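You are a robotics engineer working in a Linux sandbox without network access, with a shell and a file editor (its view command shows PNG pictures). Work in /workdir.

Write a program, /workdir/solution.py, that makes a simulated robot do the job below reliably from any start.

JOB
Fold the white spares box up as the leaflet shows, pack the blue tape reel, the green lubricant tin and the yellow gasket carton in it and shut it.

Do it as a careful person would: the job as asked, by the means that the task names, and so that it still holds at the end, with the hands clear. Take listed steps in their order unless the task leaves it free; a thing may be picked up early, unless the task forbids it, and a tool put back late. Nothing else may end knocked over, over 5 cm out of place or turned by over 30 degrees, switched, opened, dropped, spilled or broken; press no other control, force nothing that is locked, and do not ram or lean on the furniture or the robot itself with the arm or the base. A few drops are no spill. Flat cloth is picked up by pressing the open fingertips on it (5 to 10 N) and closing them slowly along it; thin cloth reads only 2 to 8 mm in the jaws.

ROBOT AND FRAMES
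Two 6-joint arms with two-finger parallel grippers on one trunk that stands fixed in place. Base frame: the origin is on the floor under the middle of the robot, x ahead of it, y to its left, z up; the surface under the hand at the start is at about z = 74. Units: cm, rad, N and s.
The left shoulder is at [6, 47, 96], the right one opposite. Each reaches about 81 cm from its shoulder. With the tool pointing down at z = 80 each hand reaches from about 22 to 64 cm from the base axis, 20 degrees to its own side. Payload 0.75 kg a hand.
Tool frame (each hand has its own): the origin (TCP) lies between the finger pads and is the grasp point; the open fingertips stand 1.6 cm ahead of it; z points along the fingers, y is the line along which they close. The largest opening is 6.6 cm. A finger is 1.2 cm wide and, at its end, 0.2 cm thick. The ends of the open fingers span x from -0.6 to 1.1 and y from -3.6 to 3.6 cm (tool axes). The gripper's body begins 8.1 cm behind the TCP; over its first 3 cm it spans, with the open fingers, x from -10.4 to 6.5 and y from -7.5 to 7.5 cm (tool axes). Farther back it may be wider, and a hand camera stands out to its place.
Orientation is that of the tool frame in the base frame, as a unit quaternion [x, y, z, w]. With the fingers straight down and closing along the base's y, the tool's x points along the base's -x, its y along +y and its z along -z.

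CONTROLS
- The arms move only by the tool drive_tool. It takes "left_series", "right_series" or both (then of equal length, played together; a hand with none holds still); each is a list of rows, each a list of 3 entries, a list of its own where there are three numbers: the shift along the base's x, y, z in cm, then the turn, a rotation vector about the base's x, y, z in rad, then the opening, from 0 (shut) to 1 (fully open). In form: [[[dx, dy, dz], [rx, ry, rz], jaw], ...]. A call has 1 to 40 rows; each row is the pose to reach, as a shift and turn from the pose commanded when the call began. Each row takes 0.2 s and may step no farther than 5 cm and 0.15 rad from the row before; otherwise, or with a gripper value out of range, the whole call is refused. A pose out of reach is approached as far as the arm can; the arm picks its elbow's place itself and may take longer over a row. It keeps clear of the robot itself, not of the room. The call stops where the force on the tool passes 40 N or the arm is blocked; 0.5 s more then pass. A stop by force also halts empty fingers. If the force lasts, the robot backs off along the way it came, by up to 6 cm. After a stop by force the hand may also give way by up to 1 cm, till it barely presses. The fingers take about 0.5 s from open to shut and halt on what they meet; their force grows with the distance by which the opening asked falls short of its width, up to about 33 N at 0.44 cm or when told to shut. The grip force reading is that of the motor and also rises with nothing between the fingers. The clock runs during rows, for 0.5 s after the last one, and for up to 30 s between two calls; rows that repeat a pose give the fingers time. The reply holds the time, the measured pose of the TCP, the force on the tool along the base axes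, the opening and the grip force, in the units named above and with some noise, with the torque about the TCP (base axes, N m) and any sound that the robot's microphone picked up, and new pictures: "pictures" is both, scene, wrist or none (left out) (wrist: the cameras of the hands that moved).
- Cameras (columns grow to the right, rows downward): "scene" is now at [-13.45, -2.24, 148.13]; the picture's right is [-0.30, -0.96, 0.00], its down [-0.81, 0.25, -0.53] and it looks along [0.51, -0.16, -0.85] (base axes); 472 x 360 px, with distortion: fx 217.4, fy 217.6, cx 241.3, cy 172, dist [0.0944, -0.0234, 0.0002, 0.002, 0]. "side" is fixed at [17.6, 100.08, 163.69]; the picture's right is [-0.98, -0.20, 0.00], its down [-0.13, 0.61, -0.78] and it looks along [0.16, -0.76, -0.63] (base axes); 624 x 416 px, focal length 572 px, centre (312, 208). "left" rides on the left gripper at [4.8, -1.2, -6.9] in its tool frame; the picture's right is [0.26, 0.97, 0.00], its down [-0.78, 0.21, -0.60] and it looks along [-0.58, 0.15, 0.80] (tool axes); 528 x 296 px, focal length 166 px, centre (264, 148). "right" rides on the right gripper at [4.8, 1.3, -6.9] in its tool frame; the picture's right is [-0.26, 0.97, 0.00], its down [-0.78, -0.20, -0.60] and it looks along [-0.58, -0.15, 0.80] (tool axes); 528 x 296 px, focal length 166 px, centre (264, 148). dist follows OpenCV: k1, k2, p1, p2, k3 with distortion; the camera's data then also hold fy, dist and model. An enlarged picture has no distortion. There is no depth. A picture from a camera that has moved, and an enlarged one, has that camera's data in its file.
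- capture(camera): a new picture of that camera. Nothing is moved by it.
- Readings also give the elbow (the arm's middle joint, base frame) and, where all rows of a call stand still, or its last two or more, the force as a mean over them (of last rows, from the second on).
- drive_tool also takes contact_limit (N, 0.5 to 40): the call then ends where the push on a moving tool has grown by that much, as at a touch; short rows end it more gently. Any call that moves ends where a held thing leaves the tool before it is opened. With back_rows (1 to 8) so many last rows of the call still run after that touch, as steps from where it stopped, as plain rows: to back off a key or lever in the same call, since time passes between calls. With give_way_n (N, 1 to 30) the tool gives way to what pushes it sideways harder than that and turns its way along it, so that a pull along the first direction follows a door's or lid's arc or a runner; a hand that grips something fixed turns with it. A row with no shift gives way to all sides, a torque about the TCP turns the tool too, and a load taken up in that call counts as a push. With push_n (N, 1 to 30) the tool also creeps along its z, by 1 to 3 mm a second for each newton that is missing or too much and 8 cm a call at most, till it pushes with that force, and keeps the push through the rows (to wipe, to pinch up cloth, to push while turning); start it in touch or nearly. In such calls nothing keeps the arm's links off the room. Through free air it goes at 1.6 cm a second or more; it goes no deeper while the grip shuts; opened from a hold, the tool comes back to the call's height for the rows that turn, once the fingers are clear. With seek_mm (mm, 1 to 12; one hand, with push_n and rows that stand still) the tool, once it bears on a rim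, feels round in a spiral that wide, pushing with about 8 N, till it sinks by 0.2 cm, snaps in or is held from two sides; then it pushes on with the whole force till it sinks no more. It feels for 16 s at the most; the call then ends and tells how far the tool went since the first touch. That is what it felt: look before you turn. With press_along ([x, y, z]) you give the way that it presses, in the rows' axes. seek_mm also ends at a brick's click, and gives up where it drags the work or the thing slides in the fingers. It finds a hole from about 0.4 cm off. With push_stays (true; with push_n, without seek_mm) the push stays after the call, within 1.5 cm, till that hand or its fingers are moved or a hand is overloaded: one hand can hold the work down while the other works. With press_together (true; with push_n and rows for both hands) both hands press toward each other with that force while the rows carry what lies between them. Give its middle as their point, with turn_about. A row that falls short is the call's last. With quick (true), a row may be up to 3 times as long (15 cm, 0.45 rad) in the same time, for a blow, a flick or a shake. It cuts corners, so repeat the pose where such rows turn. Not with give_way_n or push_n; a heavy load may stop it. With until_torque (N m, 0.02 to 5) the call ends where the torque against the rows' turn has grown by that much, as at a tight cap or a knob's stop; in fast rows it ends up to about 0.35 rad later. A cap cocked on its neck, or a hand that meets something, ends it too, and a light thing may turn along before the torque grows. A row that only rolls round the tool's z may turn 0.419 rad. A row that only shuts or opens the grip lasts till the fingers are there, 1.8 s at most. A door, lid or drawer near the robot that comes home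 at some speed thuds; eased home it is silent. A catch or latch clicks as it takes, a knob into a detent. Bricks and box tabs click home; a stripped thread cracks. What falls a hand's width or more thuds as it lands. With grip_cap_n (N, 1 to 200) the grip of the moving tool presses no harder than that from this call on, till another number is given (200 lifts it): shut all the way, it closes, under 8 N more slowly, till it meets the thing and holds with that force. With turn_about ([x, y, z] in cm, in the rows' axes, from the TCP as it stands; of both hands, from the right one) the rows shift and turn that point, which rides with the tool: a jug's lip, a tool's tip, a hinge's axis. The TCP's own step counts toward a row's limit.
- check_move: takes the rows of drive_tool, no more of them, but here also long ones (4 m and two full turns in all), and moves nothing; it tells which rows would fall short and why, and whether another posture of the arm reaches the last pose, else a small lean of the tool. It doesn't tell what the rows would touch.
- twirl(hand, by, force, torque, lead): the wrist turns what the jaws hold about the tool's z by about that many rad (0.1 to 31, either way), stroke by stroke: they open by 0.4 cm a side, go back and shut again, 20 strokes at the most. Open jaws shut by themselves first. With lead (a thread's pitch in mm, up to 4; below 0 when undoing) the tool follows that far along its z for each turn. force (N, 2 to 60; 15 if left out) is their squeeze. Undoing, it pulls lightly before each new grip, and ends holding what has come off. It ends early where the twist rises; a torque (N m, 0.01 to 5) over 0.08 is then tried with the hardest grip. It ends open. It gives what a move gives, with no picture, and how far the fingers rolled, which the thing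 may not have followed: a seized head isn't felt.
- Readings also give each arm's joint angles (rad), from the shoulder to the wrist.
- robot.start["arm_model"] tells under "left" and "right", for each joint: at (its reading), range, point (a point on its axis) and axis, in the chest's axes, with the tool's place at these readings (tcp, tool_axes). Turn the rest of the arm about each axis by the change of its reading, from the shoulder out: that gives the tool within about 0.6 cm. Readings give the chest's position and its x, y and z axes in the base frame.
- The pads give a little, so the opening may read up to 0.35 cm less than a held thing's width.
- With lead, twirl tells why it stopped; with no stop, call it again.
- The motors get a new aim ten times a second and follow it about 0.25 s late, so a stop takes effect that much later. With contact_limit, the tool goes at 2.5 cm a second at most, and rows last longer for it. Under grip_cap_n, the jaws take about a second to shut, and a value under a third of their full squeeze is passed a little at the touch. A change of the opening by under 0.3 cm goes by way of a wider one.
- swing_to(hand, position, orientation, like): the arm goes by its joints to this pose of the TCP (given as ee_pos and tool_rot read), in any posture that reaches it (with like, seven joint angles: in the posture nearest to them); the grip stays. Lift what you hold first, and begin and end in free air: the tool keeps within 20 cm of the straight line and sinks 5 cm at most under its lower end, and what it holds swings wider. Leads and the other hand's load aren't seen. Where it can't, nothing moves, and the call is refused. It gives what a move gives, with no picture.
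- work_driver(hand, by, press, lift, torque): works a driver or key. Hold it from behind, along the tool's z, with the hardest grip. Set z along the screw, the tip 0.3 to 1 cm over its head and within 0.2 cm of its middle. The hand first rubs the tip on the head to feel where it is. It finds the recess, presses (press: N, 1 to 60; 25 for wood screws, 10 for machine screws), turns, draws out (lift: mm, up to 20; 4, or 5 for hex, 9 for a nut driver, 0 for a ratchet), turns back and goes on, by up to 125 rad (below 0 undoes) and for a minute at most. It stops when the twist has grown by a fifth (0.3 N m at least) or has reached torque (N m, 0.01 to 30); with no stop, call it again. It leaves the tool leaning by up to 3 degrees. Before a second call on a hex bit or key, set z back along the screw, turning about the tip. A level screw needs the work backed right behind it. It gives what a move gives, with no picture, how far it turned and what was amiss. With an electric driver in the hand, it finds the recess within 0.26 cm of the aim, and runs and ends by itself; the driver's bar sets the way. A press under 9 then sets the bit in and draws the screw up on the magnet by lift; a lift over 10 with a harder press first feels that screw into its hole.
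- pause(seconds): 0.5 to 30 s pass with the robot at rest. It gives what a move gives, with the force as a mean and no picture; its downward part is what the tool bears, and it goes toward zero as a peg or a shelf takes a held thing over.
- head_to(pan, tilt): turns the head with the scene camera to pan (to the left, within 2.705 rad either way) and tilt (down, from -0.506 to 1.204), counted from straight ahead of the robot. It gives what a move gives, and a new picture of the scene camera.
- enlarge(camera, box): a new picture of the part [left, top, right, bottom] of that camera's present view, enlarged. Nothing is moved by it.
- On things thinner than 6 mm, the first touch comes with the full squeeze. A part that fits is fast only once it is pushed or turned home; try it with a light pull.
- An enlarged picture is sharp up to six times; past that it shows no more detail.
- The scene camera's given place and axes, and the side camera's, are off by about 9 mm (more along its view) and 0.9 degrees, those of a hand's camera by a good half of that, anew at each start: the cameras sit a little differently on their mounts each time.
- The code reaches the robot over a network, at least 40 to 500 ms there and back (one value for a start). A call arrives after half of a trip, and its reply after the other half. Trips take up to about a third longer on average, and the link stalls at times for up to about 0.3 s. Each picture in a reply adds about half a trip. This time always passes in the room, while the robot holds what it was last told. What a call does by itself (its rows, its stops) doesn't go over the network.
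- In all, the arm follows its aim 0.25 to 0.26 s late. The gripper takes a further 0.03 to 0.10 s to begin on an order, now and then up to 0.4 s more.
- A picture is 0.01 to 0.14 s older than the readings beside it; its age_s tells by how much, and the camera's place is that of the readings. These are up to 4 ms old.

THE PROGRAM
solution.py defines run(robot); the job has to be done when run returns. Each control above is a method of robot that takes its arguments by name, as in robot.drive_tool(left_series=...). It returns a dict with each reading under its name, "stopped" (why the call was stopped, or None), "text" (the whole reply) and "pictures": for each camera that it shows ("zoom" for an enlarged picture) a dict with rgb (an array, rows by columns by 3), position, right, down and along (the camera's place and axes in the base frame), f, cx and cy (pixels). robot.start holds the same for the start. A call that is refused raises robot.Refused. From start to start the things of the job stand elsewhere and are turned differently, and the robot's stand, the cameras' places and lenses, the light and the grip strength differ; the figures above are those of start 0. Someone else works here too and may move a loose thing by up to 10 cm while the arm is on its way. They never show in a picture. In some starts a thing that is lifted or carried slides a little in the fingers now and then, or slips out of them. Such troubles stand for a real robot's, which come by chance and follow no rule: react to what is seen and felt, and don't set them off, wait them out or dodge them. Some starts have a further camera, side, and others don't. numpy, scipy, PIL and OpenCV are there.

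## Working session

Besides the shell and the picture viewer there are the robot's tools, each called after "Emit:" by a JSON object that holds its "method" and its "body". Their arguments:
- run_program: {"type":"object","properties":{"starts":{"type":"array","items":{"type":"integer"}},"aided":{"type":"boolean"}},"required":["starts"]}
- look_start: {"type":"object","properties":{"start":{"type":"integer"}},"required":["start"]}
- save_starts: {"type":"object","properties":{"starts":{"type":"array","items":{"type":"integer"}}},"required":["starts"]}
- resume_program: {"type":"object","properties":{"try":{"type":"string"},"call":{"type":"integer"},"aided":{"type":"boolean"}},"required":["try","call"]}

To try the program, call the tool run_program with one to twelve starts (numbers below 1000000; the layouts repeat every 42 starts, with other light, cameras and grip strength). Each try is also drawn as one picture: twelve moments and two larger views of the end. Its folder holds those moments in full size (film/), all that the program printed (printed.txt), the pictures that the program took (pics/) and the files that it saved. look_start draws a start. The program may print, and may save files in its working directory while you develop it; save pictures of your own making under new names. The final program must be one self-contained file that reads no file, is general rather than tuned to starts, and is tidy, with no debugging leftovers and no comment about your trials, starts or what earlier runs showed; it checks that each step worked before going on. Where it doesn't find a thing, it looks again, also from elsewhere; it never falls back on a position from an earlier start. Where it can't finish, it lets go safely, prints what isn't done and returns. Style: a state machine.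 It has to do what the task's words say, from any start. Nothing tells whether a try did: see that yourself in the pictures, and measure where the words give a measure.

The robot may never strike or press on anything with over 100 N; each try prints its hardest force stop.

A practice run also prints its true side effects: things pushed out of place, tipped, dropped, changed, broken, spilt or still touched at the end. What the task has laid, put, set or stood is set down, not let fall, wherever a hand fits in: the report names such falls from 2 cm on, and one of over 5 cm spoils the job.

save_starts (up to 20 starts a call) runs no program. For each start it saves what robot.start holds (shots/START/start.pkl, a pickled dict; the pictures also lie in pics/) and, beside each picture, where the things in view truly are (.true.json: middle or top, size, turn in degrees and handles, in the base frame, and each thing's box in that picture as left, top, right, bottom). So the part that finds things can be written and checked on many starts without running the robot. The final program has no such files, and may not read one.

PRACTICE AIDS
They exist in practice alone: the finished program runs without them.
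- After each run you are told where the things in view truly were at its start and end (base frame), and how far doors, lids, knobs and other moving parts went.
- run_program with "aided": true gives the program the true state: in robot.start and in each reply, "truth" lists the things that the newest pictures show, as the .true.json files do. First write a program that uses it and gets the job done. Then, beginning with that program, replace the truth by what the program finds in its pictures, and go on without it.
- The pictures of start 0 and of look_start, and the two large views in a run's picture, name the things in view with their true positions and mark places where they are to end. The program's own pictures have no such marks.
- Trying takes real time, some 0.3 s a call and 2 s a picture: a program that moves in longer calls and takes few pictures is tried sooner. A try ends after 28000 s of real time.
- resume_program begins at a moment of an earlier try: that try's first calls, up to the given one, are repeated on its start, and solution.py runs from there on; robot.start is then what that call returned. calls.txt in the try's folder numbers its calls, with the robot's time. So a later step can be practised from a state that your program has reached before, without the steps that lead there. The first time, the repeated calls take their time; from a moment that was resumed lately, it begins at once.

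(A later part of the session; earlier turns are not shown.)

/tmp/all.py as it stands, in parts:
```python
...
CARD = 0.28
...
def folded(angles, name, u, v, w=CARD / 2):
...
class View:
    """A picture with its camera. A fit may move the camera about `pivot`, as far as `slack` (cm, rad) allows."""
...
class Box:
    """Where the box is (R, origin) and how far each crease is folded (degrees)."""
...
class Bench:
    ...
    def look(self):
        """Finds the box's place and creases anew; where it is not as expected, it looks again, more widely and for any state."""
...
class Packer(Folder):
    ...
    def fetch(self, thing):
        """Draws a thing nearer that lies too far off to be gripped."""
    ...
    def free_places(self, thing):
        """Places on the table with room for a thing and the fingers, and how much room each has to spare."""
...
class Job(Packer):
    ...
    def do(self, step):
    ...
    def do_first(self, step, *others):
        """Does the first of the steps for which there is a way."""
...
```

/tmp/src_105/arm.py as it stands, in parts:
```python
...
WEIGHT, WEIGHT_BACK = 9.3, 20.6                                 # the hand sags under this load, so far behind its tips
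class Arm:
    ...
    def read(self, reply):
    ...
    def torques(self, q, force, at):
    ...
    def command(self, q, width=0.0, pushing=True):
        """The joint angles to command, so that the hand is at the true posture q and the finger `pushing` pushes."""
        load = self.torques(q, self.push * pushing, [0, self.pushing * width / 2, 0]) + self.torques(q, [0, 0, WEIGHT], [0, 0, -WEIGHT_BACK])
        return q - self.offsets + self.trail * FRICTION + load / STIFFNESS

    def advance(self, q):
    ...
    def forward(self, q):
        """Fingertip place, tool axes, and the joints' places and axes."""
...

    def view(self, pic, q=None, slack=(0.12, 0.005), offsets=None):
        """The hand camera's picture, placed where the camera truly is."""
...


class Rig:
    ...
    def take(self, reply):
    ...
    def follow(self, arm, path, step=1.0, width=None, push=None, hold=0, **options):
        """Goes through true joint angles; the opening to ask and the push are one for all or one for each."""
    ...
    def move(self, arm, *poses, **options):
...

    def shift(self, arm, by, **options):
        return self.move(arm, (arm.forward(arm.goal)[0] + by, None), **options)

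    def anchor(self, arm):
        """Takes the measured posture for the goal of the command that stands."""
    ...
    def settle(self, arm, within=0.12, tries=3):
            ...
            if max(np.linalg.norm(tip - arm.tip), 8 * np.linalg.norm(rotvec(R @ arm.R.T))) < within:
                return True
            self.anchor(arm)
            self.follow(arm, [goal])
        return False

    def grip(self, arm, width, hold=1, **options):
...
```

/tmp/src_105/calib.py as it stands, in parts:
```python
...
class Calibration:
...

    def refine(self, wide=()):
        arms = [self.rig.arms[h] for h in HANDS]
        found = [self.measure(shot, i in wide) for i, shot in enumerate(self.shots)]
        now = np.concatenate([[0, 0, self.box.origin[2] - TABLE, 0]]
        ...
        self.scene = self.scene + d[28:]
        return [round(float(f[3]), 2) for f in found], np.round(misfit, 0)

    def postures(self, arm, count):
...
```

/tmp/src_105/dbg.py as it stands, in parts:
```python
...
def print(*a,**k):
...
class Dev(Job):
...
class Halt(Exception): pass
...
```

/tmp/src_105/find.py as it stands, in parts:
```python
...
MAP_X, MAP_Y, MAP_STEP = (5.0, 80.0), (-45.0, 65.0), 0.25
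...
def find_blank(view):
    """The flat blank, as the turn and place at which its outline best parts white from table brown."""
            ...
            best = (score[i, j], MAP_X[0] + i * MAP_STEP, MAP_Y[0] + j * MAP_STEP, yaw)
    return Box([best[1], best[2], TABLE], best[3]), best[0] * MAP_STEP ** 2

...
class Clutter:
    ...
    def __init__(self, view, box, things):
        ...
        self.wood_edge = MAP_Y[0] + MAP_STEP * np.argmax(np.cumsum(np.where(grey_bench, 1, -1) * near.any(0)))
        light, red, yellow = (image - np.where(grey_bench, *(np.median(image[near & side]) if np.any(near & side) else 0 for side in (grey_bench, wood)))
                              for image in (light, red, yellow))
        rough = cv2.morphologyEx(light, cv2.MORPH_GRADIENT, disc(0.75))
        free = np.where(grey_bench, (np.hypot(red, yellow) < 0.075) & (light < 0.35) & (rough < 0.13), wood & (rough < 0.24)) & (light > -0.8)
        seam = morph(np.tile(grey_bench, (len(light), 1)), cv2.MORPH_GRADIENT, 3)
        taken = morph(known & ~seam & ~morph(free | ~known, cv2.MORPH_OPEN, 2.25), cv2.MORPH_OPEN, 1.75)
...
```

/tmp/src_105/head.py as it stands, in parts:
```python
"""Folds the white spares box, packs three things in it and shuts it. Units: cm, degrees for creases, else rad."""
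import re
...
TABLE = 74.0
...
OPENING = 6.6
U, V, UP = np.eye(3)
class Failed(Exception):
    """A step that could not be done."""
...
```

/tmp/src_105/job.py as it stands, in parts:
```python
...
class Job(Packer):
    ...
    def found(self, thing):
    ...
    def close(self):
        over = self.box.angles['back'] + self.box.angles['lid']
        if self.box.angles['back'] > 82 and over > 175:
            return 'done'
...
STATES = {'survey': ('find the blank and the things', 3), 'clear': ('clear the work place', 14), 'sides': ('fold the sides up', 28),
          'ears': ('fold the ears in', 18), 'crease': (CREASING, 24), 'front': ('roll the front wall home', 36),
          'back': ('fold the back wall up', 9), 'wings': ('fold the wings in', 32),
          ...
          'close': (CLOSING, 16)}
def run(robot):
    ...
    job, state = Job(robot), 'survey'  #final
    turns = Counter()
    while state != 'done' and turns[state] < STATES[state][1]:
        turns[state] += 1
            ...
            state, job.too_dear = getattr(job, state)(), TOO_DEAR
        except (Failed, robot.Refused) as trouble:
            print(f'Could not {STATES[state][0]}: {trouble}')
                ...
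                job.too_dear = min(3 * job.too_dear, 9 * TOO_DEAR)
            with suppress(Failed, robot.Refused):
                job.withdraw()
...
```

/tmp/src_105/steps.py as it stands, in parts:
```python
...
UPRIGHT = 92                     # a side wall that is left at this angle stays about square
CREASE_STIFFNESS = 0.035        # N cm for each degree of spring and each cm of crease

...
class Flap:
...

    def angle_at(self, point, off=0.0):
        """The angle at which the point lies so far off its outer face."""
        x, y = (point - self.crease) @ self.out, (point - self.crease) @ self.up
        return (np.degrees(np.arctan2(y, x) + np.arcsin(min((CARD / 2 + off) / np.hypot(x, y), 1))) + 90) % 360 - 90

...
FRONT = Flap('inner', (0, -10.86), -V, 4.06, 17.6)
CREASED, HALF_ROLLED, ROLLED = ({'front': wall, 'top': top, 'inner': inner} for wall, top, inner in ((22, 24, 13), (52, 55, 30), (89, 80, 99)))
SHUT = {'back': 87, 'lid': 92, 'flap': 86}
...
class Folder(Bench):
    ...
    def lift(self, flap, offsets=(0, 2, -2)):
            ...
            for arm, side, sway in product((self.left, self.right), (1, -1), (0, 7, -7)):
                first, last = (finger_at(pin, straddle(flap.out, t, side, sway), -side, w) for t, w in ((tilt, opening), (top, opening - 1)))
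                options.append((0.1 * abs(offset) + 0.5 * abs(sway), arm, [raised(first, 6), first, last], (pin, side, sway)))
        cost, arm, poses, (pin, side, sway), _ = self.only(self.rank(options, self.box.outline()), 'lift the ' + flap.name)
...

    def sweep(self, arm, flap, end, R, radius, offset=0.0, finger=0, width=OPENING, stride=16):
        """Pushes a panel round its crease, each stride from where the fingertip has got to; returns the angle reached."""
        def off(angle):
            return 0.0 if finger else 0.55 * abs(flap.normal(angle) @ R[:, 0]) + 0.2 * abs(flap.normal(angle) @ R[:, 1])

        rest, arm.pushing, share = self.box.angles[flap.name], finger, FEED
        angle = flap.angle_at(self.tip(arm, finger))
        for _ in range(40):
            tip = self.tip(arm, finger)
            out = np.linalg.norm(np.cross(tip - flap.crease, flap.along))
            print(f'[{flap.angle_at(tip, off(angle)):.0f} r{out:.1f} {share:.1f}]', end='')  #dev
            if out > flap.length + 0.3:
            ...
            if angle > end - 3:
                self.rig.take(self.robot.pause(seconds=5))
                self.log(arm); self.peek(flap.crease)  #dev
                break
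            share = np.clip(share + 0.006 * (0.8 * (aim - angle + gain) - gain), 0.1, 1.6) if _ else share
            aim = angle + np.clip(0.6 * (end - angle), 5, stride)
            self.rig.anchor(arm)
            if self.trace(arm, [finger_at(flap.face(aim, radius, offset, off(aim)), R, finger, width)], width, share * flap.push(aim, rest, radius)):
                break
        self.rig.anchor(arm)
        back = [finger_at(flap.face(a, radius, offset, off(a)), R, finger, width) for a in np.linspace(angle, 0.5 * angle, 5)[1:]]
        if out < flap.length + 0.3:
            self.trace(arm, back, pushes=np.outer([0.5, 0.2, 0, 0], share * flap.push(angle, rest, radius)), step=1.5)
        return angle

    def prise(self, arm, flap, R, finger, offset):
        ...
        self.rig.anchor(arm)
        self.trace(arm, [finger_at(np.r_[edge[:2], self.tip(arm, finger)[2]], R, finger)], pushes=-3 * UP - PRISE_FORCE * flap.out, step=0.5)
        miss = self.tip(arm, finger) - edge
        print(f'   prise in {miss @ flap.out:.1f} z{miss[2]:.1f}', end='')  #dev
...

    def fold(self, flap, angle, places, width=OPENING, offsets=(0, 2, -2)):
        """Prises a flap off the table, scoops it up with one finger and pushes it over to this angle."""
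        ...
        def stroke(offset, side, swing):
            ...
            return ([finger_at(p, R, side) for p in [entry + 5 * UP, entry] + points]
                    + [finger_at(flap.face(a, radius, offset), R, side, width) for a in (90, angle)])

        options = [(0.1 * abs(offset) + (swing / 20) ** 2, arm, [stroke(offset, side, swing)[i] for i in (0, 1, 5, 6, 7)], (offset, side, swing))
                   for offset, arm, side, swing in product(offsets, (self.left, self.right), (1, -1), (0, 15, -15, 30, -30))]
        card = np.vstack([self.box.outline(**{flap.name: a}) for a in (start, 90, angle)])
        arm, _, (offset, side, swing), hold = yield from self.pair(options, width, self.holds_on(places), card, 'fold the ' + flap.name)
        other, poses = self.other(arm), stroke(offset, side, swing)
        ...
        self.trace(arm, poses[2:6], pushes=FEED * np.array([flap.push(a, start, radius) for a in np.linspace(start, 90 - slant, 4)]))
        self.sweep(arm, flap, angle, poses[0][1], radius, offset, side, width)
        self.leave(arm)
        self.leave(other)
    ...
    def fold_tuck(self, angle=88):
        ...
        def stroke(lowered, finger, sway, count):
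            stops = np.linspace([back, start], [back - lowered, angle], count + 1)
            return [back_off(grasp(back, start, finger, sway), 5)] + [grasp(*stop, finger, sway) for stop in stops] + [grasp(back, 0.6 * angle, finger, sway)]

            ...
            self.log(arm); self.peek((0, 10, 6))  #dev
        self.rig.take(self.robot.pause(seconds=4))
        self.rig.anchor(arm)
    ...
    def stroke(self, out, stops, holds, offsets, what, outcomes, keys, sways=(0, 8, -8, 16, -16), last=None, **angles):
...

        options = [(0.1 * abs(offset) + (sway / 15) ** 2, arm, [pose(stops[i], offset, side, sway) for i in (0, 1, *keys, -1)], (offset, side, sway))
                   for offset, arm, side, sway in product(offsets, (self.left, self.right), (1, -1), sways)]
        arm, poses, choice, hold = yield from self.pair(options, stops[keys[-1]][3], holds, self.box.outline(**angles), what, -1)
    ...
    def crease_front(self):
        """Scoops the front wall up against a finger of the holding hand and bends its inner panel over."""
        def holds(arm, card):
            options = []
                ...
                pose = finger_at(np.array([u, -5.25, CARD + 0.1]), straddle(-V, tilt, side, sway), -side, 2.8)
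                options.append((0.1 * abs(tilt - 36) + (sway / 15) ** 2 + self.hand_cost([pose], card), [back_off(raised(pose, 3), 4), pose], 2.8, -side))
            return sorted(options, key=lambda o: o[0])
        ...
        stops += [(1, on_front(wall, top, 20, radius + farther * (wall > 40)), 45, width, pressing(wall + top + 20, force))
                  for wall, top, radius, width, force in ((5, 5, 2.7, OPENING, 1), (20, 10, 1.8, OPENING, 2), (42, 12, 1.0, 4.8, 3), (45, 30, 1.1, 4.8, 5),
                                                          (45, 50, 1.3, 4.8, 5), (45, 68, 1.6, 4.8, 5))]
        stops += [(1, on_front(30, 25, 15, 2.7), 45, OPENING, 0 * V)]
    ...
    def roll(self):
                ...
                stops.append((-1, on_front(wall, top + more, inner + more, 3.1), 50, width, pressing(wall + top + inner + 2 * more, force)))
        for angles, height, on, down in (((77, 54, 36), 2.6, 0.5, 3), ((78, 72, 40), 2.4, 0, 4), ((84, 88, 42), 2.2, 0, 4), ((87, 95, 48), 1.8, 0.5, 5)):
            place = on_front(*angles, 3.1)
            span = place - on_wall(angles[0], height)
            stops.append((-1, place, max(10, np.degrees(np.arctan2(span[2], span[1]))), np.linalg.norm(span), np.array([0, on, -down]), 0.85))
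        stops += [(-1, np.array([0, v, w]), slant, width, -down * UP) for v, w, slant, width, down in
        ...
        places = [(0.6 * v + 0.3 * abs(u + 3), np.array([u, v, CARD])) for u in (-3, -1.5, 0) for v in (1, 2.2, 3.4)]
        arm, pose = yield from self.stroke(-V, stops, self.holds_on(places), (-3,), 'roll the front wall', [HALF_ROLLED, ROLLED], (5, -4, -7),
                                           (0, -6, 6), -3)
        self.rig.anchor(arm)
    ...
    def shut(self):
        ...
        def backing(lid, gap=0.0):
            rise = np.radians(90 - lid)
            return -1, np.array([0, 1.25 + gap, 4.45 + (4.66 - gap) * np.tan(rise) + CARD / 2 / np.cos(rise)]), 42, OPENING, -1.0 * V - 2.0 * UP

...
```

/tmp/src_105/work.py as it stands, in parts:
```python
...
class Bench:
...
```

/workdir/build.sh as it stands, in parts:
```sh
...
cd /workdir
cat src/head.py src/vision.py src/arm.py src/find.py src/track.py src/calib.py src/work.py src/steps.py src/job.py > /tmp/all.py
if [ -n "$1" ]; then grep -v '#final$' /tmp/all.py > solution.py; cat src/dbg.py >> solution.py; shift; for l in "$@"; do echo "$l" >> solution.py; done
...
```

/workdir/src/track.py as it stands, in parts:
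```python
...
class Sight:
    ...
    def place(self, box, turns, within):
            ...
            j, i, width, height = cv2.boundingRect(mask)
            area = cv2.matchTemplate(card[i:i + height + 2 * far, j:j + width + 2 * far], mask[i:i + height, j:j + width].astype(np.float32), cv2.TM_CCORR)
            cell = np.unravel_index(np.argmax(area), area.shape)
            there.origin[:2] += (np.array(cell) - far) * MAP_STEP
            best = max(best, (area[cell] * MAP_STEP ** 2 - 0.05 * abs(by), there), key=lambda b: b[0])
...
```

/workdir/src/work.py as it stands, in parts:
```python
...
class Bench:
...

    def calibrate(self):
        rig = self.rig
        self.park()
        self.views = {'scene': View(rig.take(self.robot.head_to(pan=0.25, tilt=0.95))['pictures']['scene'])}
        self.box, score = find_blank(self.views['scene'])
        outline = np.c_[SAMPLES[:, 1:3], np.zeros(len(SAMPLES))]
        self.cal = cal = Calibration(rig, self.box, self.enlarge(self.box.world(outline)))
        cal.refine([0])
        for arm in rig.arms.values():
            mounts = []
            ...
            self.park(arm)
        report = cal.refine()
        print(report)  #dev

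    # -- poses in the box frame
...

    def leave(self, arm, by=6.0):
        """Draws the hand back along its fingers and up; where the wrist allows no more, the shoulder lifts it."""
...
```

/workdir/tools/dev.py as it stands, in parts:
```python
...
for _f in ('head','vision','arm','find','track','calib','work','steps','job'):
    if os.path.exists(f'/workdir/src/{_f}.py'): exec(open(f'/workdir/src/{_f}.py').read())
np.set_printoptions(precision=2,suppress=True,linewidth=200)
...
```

```bash
cd /workdir; cat > /tmp/tidy.py <<'E'
def edit(p,*pairs):
    p='/workdir/src/'+p; s=open(p).read()
    for a,b in pairs:
        assert s.count(a)>=1,(p,a)
        s=s.replace(a,b)
    open(p,'w').write(s)
edit('head.py',('"""Folds the white spares box, packs three things in it and shuts it. Units: cm, degrees for creases, else rad."""',
'''"""Folds the white spares box, packs the reel, the tin and the carton in it and shuts it.

A state machine (Job, STATES and run, at the end) follows the leaflet. After each step a model of the card is fitted to
new pictures, and a state is left only when its creases are seen to be folded.
Units: cm and N; degrees for creases and for a hand's slant, else rad.
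"""'''))
edit('arm.py',
("        load = self.torques(q, self.push * pushing, [0, self.pushing * width / 2, 0]) + self.torques(q, [0, 0, WEIGHT], [0, 0, -WEIGHT_BACK])\n",
 "        load = self.torques(q, self.push * pushing, [0, self.pushing * width / 2, 0])\n        load += self.torques(q, [0, 0, WEIGHT], [0, 0, -WEIGHT_BACK])\n"),
("slack=(0.12, 0.005), offsets=None)","slack=(0.12, 0.005))"),
('''    def shift(self, arm, by, **options):
        return self.move(arm, (arm.forward(arm.goal)[0] + by, None), **options)

''',''),
('''                return True
            self.anchor(arm)
            self.follow(arm, [goal])
        return False
''','''                break
            self.anchor(arm)
            self.follow(arm, [goal])
'''))
edit('find.py',
('''        light, red, yellow = (image - np.where(grey_bench, *(np.median(image[near & side]) if np.any(near & side) else 0 for side in (grey_bench, wood)))
                              for image in (light, red, yellow))
''','''        benches = (near & grey_bench, near & wood)
        light, red, yellow = (image - np.where(grey_bench, *(np.median(image[bench]) if bench.any() else 0 for bench in benches))
                              for image in (light, red, yellow))
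'''),
('''        free = np.where(grey_bench, (np.hypot(red, yellow) < 0.075) & (light < 0.35) & (rough < 0.13), wood & (rough < 0.24)) & (light > -0.8)
''','''        bare_grey = (np.hypot(red, yellow) < 0.075) & (light < 0.35) & (rough < 0.13)
        free = np.where(grey_bench, bare_grey, wood & (rough < 0.24)) & (light > -0.8)
'''),
("    return Box([best[1], best[2], TABLE], best[3]), best[0] * MAP_STEP ** 2","    return Box([best[1], best[2], TABLE], best[3])"))
edit('track.py',
('''            area = cv2.matchTemplate(card[i:i + height + 2 * far, j:j + width + 2 * far], mask[i:i + height, j:j + width].astype(np.float32), cv2.TM_CCORR)
''','''            area = cv2.matchTemplate(card[i:i + height + 2 * far, j:j + width + 2 * far],
                                     mask[i:i + height, j:j + width].astype(np.float32), cv2.TM_CCORR)
'''))
edit('calib.py',
('''    def refine(self, wide=()):
''','''    def refine(self, wide=()):
        """Corrects the unknowns from all pictures so far; returns those in which the blank's outline was found."""
'''),
("        return [round(float(f[3]), 2) for f in found], np.round(misfit, 0)\n",
 "        return [shot for shot, f in zip(self.shots, found) if f[3] > 0.6]\n"))
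edit('work.py',
('''    def calibrate(self):
        rig = self.rig
        self.park()
        self.views = {'scene': View(rig.take(self.robot.head_to(pan=0.25, tilt=0.95))['pictures']['scene'])}
        self.box, score = find_blank(self.views['scene'])
''','''    def calibrate(self):
        """Finds the blank, with the head turned another way at each attempt, and measures the arms and cameras on it."""
        rig, pan = self.rig, (0.25, 0.05, 0.45)[self.attempts['blank'] % 3]
        self.attempts['blank'] += 1
        self.park()
        self.views = {'scene': View(rig.take(self.robot.head_to(pan=pan, tilt=0.95))['pictures']['scene'])}
        self.box = find_blank(self.views['scene'])
'''),
("        cal.refine([0])\n","        if not cal.refine([0]):\n            raise Failed('the blank is not to be seen')\n"),
('''        report = cal.refine()
        print(report)  #dev
''','''        seen = Counter(arm for arm, _, _ in cal.refine())
        print('calibrated', list(seen.values()))  #dev
        if min(seen[self.left], seen[self.right]) < 3:
            raise Failed("the hands' cameras do not make out the blank")
'''),
('''    def leave(self, arm, by=6.0):''','''    def let_set(self, seconds=4):
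        """Holds a fold still, so that the crease takes its set."""
        self.rig.take(self.robot.pause(seconds=seconds))

    def leave(self, arm, by=6.0):'''))
edit('steps.py',
("CREASED, HALF_ROLLED, ROLLED = ({'front': wall, 'top': top, 'inner': inner} for wall, top, inner in ((22, 24, 13), (52, 55, 30), (89, 80, 99)))",
 "CREASED = {'front': 22, 'top': 24, 'inner': 13}\nHALF_ROLLED = {'front': 52, 'top': 55, 'inner': 30}\nROLLED = {'front': 89, 'top': 80, 'inner': 99}"),
("CREASE_STIFFNESS = 0.035        #","CREASE_STIFFNESS = 0.035         #"),
("                first, last = (finger_at(pin, straddle(flap.out, t, side, sway), -side, w) for t, w in ((tilt, opening), (top, opening - 1)))",
 "                first, last = (finger_at(pin, straddle(flap.out, t, side, sway), -side, w)\n                               for t, w in ((tilt, opening), (top, opening - 1)))"),
('''    def angle_at(self, point, off=0.0):
        """The angle at which the point lies so far off its outer face."""''','''    def angle_at(self, point):
        """The angle at which the point lies on its outer face."""'''),
("min((CARD / 2 + off) / np.hypot(x, y), 1)","min(CARD / 2 / np.hypot(x, y), 1)"),
('''    def sweep(self, arm, flap, end, R, radius, offset=0.0, finger=0, width=OPENING, stride=16):
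        """Pushes a panel round its crease, each stride from where the fingertip has got to; returns the angle reached."""
        def off(angle):
            return 0.0 if finger else 0.55 * abs(flap.normal(angle) @ R[:, 0]) + 0.2 * abs(flap.normal(angle) @ R[:, 1])

        rest, arm.pushing, share = self.box.angles[flap.name], finger, FEED
        angle = flap.angle_at(self.tip(arm, finger))
''','''    def sweep(self, arm, flap, end, R, radius, offset, finger):
        """Pushes a panel round its crease, each stride from where the fingertip has got to, and lets it spring back gently."""
        def pose(angle):
            return finger_at(flap.face(angle, radius, offset), R, finger)

        rest, arm.pushing, share = self.box.angles[flap.name], finger, FEED
        aim = angle = flap.angle_at(self.tip(arm, finger))
'''),
("flap.angle_at(tip, off(angle))","flap.angle_at(tip)"),
("0.1, 1.6) if _ else share","0.1, 1.6)"),
("5, stride)","5, 16)"),
("[finger_at(flap.face(aim, radius, offset, off(aim)), R, finger, width)], width,","[pose(aim)], OPENING,"),
("[finger_at(flap.face(a, radius, offset, off(a)), R, finger, width) for a in","[pose(a) for a in"),
("step=1.5)\n        return angle\n","step=1.5)\n"),
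("self.rig.take(self.robot.pause(seconds=5))","self.let_set(5)"),
("self.rig.take(self.robot.pause(seconds=4))","self.let_set()"),
("R, finger)], pushes=-3 * UP - PRISE_FORCE * flap.out, step=0.5)","R, finger)],\n                   pushes=-3 * UP - PRISE_FORCE * flap.out, step=0.5)"),
("def fold(self, flap, angle, places, width=OPENING, offsets=(0, 2, -2)):","def fold(self, flap, angle, places, offsets=(0, 2, -2)):"),
("R, side, width) for a in (90, angle)])","R, side) for a in (90, angle)])"),
("self.pair(options, width, self.holds_on(places), card, 'fold the ' + flap.name)","self.pair(options, OPENING, self.holds_on(places), card, 'fold the ' + flap.name)"),
("radius, offset, side, width)\n        self.leave(arm)","radius, offset, side)\n        self.leave(arm)"),
("for i in (0, 1, 5, 6, 7)], (offset, side, swing))","for i in (0, 1, 5, 6, 7)],\n                    (offset, side, swing))"),
("            return [back_off(grasp(back, start, finger, sway), 5)] + [grasp(*stop, finger, sway) for stop in stops] + [grasp(back, 0.6 * angle, finger, sway)]",
 "            poses = [grasp(*stop, finger, sway) for stop in (*stops, (back, 0.6 * angle))]\n            return [back_off(poses[0], 5)] + poses"),
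("for i in (0, 1, *keys, -1)], (offset, side, sway))","for i in (0, 1, *keys, -1)],\n                    (offset, side, sway))"),
("                options.append((0.1 * abs(tilt - 36) + (sway / 15) ** 2 + self.hand_cost([pose], card), [back_off(raised(pose, 3), 4), pose], 2.8, -side))",
 "                cost = 0.1 * abs(tilt - 36) + (sway / 15) ** 2 + self.hand_cost([pose], card)\n                options.append((cost, [back_off(raised(pose, 3), 4), pose], 2.8, -side))"),
('''                  for wall, top, radius, width, force in ((5, 5, 2.7, OPENING, 1), (20, 10, 1.8, OPENING, 2), (42, 12, 1.0, 4.8, 3), (45, 30, 1.1, 4.8, 5),
                                                          (45, 50, 1.3, 4.8, 5), (45, 68, 1.6, 4.8, 5))]''',
'''                  for wall, top, radius, width, force in ((5, 5, 2.7, OPENING, 1), (20, 10, 1.8, OPENING, 2), (42, 12, 1.0, 4.8, 3),
                                                          (45, 30, 1.1, 4.8, 5), (45, 50, 1.3, 4.8, 5), (45, 68, 1.6, 4.8, 5))]'''),
("((78, 72, 40), 2.4, 0, 4), ((84, 88, 42)","((78, 72, 40), 2.4, 0, 4),\n                                         ((84, 88, 42)"),
("            stops.append((-1, place, max(10, np.degrees(np.arctan2(span[2], span[1]))), np.linalg.norm(span), np.array([0, on, -down]), 0.85))",
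 "            slant = max(10, np.degrees(np.arctan2(span[2], span[1])))\n            stops.append((-1, place, slant, np.linalg.norm(span), np.array([0, on, -down]), 0.85))"),
("[HALF_ROLLED, ROLLED], (5, -4, -7),\n                                           (0, -6, 6), -3)","[HALF_ROLLED, ROLLED],\n                                           (5, -4, -7), (0, -6, 6), -3)"),
("            return -1, np.array([0, 1.25 + gap, 4.45 + (4.66 - gap) * np.tan(rise) + CARD / 2 / np.cos(rise)]), 42, OPENING, -1.0 * V - 2.0 * UP",
 "            height = 4.45 + (4.66 - gap) * np.tan(rise) + CARD / 2 / np.cos(rise)\n            return -1, np.array([0, 1.25 + gap, height]), 42, OPENING, -1.0 * V - 2.0 * UP"),
("        def holds(arm, card):","        def holds(_, card):"))
edit('job.py',
("self.box.angles['back'] > 82 and over > 175","self.box.angles['back'] > 80 and over > 175"),
('''    turns = Counter()
''','''    turns, troubles = Counter(), (Failed, robot.Refused, ValueError, cv2.error)      # the last two: a fit with nothing to go on
'''),
("except (Failed, robot.Refused) as trouble","except troubles as trouble"),
("with suppress(Failed, robot.Refused):","with suppress(*troubles):"))
E
python3 /tmp/tidy.py && ./build.sh dev "VISION='rescue'" && OMP_NUM_THREADS=1 timeout 500 python3 tools/mock.py 091_start7 2>&1 | tail -3; diff <(sed 's/real [0-9]*//' /tmp/mock_before.txt) <(sed 's/real [0-9]*//' /tmp/mock/log.txt) | head; ./build.sh; python3 /tmp/unused.py
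```

```text
done real 21 clear4 sides4 ears5 crease4 front3 back3 wings4 tuck3 pack5 close2
7 sim time 1213
unused method Job survey
unused method Job clear
unused method Job sides
unused method Job ears
unused method Job front
unused method Job back
unused method Job wings
unused method Job tuck
unused method Job pack
unused method Job close
unused top run
2440 lines; longest 140
```

```bash
cd /workdir; cat > src/exp_fetch.py <<'E'
def _sides(s):
    t=max(s.things,key=lambda t:min(np.linalg.norm((t.place-a.points[0])[:2]) for a in (s.left,s.right)))
    builtins.print('fetch',t.name,t.place)
    try:
        s.do(s.fetch(t)); s.look(); s.found(t); builtins.print('now',t.place)
        places,spare=s.free_places(t)
        costs=0.3*np.linalg.norm(places[:,:2]-[36,-16],axis=1)+2*np.exp(-spare/0.7)+9*(np.linalg.norm(places-t.place,axis=1)<4)
        s.do_first(s.move(t,[(c,p,None) for c,p in zip(costs,places)]),s.fetch(t)); builtins.print('moved',t.place)
    except Failed as e: builtins.print(e)
    s.park(); raise Halt()
Dev.sides=_sides
E
./build.sh dev "VISION=True" "$(cat src/exp_fetch.py)"
```

```text
(no output)
```

Emit:
{"method": "run_program", "body": {"starts": [58,45,65], "aided": true}}

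```text
start 58: the program ran to its end; ended at 225 s after 113 calls; force stops 0; side effects: none; picture: runs/097_start58/film.png
truly, at the start (base frame, cm): white spares box middle [30.3, 27.7, 74.1], turned -81.0 degrees; blue tape reel middle [27.8, 4.7, 74.8], turned -117.0 degrees; white spares box inside top [30.4, 27.8, 74.3], turned -81.0 degrees; green lubricant tin middle [56.5, 4.7, 74.9], turned 93.0 degrees; yellow gasket carton middle [39.1, 8.1, 74.9], turned -109.0 degrees; black diffuser middle [36.1, -14.2, 75.2], turned -90.0 degrees; black diffuser middle [27.3, -14.2, 75.2], turned -90.0 degrees; black diffuser middle [44.9, -14.2, 75.2], turned -90.0 degrees; white spares box right side middle [32.0, 16.5, 74.1], turned to 0.0 degrees (shut 90.0, open 0.0); white spares box right back ear middle [39.9, 17.8, 74.1], turned to 0.0 degrees (shut 90.0, open 0.0); white spares box right front ear middle [23.9, 15.3, 74.1], turned to -0.0 degrees (shut 90.0, open 0.0); blue valve cap middle [45.0, 51.8, 75.7], turned -90.0 degrees; black diffuser middle [53.7, -14.2, 75.2], turned -90.0 degrees; white spares box left lid wing middle [44.3, 40.4, 74.1], turned to 0.0 degrees (shut 90.0, open 0.0); cream impeller middle [36.1, -23.0, 75.0], turned -73.0 degrees; black thumb knob middle [37.8, 51.8, 74.9], turned -90.0 degrees
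truly, at the end (base frame, cm): white spares box middle [30.3, 27.7, 74.1], turned -81.0 degrees; blue tape reel middle [30.3, -31.2, 74.8], turned -112.0 degrees; white spares box inside top [30.4, 27.8, 74.3], turned -81.0 degrees; green lubricant tin middle [58.5, -31.4, 74.9], turned 51.0 degrees; yellow gasket carton middle [31.8, -40.2, 74.9], turned -110.0 degrees; white spares box left side middle [28.5, 38.9, 74.1], turned to 0.0 degrees (shut 90.0, open 0.0); white spares box left back ear middle [36.4, 40.1, 74.1], turned to 0.0 degrees (shut 90.0, open 0.0); cream impeller middle [36.1, -23.0, 75.0], turned -73.0 degrees; cream impeller middle [27.3, -23.0, 75.0], turned -90.0 degrees; white spares box back wall middle [38.2, 29.0, 74.1], turned to -0.0 degrees (shut 90.0, open 0.0); white spares box left front ear middle [20.3, 37.6, 74.1], turned to -0.0 degrees (shut 90.0, open 0.0); black thumb knob middle [37.8, 51.8, 74.9], turned -90.0 degrees; white spares box left lid wing middle [44.3, 40.4, 74.1], turned to 0.0 degrees (shut 90.0, open 0.0); clamp bridge middle [30.8, 55.0, 74.7], turned 0.0 degrees; cream impeller middle [44.9, -23.0, 75.0], turned -56.0 degrees; blue valve cap middle [45.0, 51.8, 75.7], turned -90.0 degrees
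truly, parts that move: white spares box right side turns from 90 (shut) to 0 (open) degrees: 0 at the start, 0 to 0 on the way, 0 at the end; white spares box right back ear turns from 90 (shut) to 0 (open) degrees: 0 at the start, 0 to 0 on the way, 0 at the end; white spares box right front ear turns from 90 (shut) to 0 (open) degrees: -0 at the start, -0 to -0 on the way, -0 at the end; white spares box left lid wing turns from 90 (shut) to 0 (open) degrees: 0 at the start, 0 to 0 on the way, 0 at the end; white spares box left side turns from 90 (shut) to 0 (open) degrees: 0 at the start, 0 to 0 on the way, 0 at the end; white spares box left back ear turns from 90 (shut) to 0 (open) degrees: 0 at the start, 0 to 0 on the way, 0 at the end; white spares box left front ear turns from 90 (shut) to 0 (open) degrees: -0 at the start, -0 to -0 on the way, -0 at the end; white spares box back wall turns from 90 (shut) to 0 (open) degrees: -0 at the start, -0 to -0 on the way, -0 at the end
fetch green lubricant tin [ 58.75 -30.93  74.08]
no hand can reach to fetch the green lubricant tin

start 45: the program ran to its end; ended at 260 s after 124 calls; force stops 0; side effects: none; picture: runs/097_start45/film.png
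truly, at the start (base frame, cm): white spares box middle [32.8, 17.7, 74.1], turned -125.0 degrees; blue tape reel middle [57.0, -3.0, 74.8], turned -54.0 degrees; white spares box inside top [32.9, 17.6, 74.3], turned -125.0 degrees; green lubricant tin middle [48.5, -11.7, 74.9], turned 4.0 degrees; yellow gasket carton middle [31.1, -4.1, 74.9], turned -154.0 degrees; white spares box back wall middle [39.4, 13.1, 74.1], turned to -0.0 degrees (shut 90.0, open 0.0); white spares box left side middle [39.2, 27.0, 74.1], turned to 0.0 degrees (shut 90.0, open 0.0); white spares box left back ear middle [45.8, 22.4, 74.1], turned to 0.0 degrees (shut 90.0, open 0.0); white spares box front wall middle [26.1, 22.3, 74.1], turned to -0.0 degrees (shut 90.0, open 0.0); white spares box lid middle [45.6, 8.7, 74.1], turned to -0.0 degrees (shut 90.0, open 0.0); white spares box left front ear middle [32.4, 31.7, 74.1], turned to -0.0 degrees (shut 90.0, open 0.0); white spares box right lid wing middle [39.9, 0.2, 74.1], turned to 0.0 degrees (shut 90.0, open 0.0); black diffuser middle [36.1, -24.2, 75.2], turned -90.0 degrees; white spares box wall top middle [24.1, 23.8, 74.1], turned to -0.0 degrees (shut 90.0, open 0.0); white spares box left lid wing middle [51.7, 17.0, 74.1], turned to 0.0 degrees (shut 90.0, open 0.0); white spares box right side middle [26.3, 8.4, 74.1], turned to 0.0 degrees (shut 90.0, open 0.0)
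truly, at the end (base frame, cm): white spares box middle [32.8, 17.7, 74.1], turned -125.0 degrees; blue tape reel middle [38.1, -14.1, 74.8], turned -98.0 degrees; white spares box inside top [32.9, 17.6, 74.3], turned -125.0 degrees; green lubricant tin middle [30.8, -17.5, 74.9], turned 15.0 degrees; yellow gasket carton middle [32.5, -39.8, 74.9], turned -158.0 degrees; clamp bridge middle [30.8, 45.0, 74.7], turned 0.0 degrees; black thumb knob middle [37.8, 41.8, 74.9], turned -90.0 degrees; clamp bridge middle [25.3, 45.0, 74.7], turned 0.0 degrees; cream impeller middle [36.1, -33.0, 75.0], turned -73.0 degrees; cream impeller middle [27.3, -33.0, 75.0], turned -90.0 degrees; black thumb knob middle [37.8, 48.2, 74.9], turned -90.0 degrees; white spares box left front ear middle [32.4, 31.7, 74.1], turned to -0.0 degrees (shut 90.0, open 0.0); blue valve cap middle [45.0, 41.8, 75.7], turned -90.0 degrees; black diffuser middle [36.1, -24.2, 75.2], turned -90.0 degrees; black diffuser middle [27.3, -24.2, 75.2], turned -90.0 degrees; blue valve cap middle [45.0, 48.2, 75.7], turned -90.0 degrees
truly, parts that move: white spares box back wall turns from 90 (shut) to 0 (open) degrees: -0 at the start, -0 to -0 on the way, -0 at the end; white spares box left side turns from 90 (shut) to 0 (open) degrees: 0 at the start, 0 to 0 on the way, 0 at the end; white spares box left back ear turns from 90 (shut) to 0 (open) degrees: 0 at the start, 0 to 0 on the way, 0 at the end; white spares box front wall turns from 90 (shut) to 0 (open) degrees: -0 at the start, -0 to -0 on the way, -0 at the end; white spares box lid turns from 90 (shut) to 0 (open) degrees: -0 at the start, -0 to -0 on the way, -0 at the end; white spares box left front ear turns from 90 (shut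) to 0 (open) degrees: -0 at the start, -0 to -0 on the way, -0 at the end; white spares box right lid wing turns from 90 (shut) to 0 (open) degrees: 0 at the start, 0 to 0 on the way, 0 at the end; white spares box wall top turns from 90 (shut) to 0 (open) degrees: -0 at the start, -0 to -0 on the way, -0 at the end
fetch blue tape reel [ 57.37 -17.46  73.93]
now [ 50.04 -17.22  73.93]
moved [ 37.85 -14.35  73.93]

start 65: the program ran to its end; ended at 294 s after 131 calls; force stops 0; side effects: none; picture: runs/097_start65/film.png
truly, at the start (base frame, cm): white spares box middle [44.7, 30.0, 74.1], turned -61.0 degrees; blue tape reel middle [47.7, 9.7, 74.8], turned 6.0 degrees; white spares box inside top [44.9, 30.1, 74.3], turned -61.0 degrees; green lubricant tin middle [43.4, -3.1, 74.9], turned 106.0 degrees; yellow gasket carton middle [58.8, 12.7, 74.9], turned 0.0 degrees; black diffuser middle [32.3, -14.2, 75.2], turned -90.0 degrees; black diffuser middle [41.1, -14.2, 75.2], turned -90.0 degrees; white spares box left front ear middle [32.0, 35.8, 74.1], turned to -0.0 degrees (shut 90.0, open 0.0); white spares box left side middle [39.2, 39.9, 74.1], turned to 0.0 degrees (shut 90.0, open 0.0); white spares box right front ear middle [43.0, 16.1, 74.1], turned to -0.0 degrees (shut 90.0, open 0.0); white spares box front wall middle [37.7, 26.0, 74.1], turned to -0.0 degrees (shut 90.0, open 0.0); white spares box wall top middle [35.5, 24.8, 74.1], turned to -0.0 degrees (shut 90.0, open 0.0); cream impeller middle [32.3, -23.0, 75.0], turned -90.0 degrees; white spares box inner wall middle [33.4, 23.6, 74.1], turned to 0.0 degrees (shut 90.0, open 0.0); white spares box left back ear middle [46.2, 43.7, 74.1], turned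 to 0.0 degrees (shut 90.0, open 0.0); black diffuser middle [49.9, -14.2, 75.2], turned -90.0 degrees
truly, at the end (base frame, cm): white spares box middle [44.7, 30.0, 74.1], turned -61.0 degrees; blue tape reel middle [29.9, -39.9, 74.8], turned -43.0 degrees; white spares box inside top [44.9, 30.1, 74.3], turned -61.0 degrees; green lubricant tin middle [35.6, -35.0, 74.9], turned 119.0 degrees; yellow gasket carton middle [62.3, -31.8, 74.9], turned -58.0 degrees; white spares box left front ear middle [32.0, 35.8, 74.1], turned to -0.0 degrees (shut 90.0, open 0.0); white spares box left side middle [39.2, 39.9, 74.1], turned to 0.0 degrees (shut 90.0, open 0.0); cream impeller middle [32.3, -23.0, 75.0], turned -90.0 degrees; cream impeller middle [41.1, -23.0, 75.0], turned -73.0 degrees; clamp bridge middle [30.3, 55.0, 74.7], turned 0.0 degrees; clamp bridge middle [35.8, 55.0, 74.7], turned 0.0 degrees; white spares box front wall middle [37.7, 26.0, 74.1], turned to -0.0 degrees (shut 90.0, open 0.0); black thumb knob middle [42.8, 51.8, 74.9], turned -90.0 degrees; white spares box wall top middle [35.5, 24.8, 74.1], turned to -0.0 degrees (shut 90.0, open 0.0); white spares box left back ear middle [46.2, 43.7, 74.1], turned to 0.0 degrees (shut 90.0, open 0.0); white spares box inner wall middle [33.4, 23.6, 74.1], turned to 0.0 degrees (shut 90.0, open 0.0)
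truly, parts that move: white spares box left front ear turns from 90 (shut) to 0 (open) degrees: -0 at the start, -0 to -0 on the way, -0 at the end; white spares box left side turns from 90 (shut) to 0 (open) degrees: 0 at the start, 0 to 0 on the way, 0 at the end; white spares box right front ear turns from 90 (shut) to 0 (open) degrees: -0 at the start, -0 to -0 on the way, -0 at the end; white spares box front wall turns from 90 (shut) to 0 (open) degrees: -0 at the start, -0 to -0 on the way, -0 at the end; white spares box wall top turns from 90 (shut) to 0 (open) degrees: -0 at the start, -0 to -0 on the way, -0 at the end; white spares box inner wall turns from 90 (shut) to 0 (open) degrees: 0 at the start, 0 to 0 on the way, 0 at the end; white spares box left back ear turns from 90 (shut) to 0 (open) degrees: 0 at the start, 0 to 0 on the way, 0 at the end; white spares box right side turns from 90 (shut) to 0 (open) degrees: 0 at the start, 0 to 0 on the way, 0 at the end
fetch yellow gasket carton [ 61.69 -32.63  73.91]
no hand can reach to fetch the yellow gasket carton
```

```bash
cd /workdir; ./build.sh; cp -r src /tmp/src_106; cp solution.py /tmp/final_106.py; grep -c "#dev\|#final" solution.py; tail -32 solution.py
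```

```text
0
            if arm.tip[2] < TABLE + 16:
                self.rig.follow(arm, [arm.goal], width=min(OPENING, arm.width + 1.5), push=np.zeros(3), hold=2)
                self.leave(arm)


# state: (what it stands for, how many turns it may take)
STATES = {'survey': ('find the blank and the things', 3), 'clear': ('clear the work place', 14), 'sides': ('fold the sides up', 28),
          'ears': ('fold the ears in', 18), 'crease': (CREASING, 24), 'front': ('roll the front wall home', 36),
          'back': ('fold the back wall up', 9), 'wings': ('fold the wings in', 32),
          'tuck': ('fold the tuck flap in', 8), 'pack': ('pack the things', 20),
          'close': (CLOSING, 16)}


def run(robot):
    job, state = Job(robot), 'survey'
    turns, troubles = Counter(), (Failed, robot.Refused, ValueError, cv2.error)      # the last two: a fit with nothing to go on
    while state != 'done' and turns[state] < STATES[state][1]:
        turns[state] += 1
        try:
            if job.stale:
                job.look()
            state, job.too_dear = getattr(job, state)(), TOO_DEAR
        except troubles as trouble:
            print(f'Could not {STATES[state][0]}: {trouble}')
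            if isinstance(trouble, NoWay):
                job.too_dear = min(3 * job.too_dear, 9 * TOO_DEAR)
            with suppress(*troubles):
                job.withdraw()
    with suppress(*troubles):
        job.park()
    left = [] if state == 'done' else [what for what, _ in list(STATES.values())[list(STATES).index(state):]]
    print('Not done: ' + '; '.join(left) if left else 'The box is folded, packed and shut.')
```

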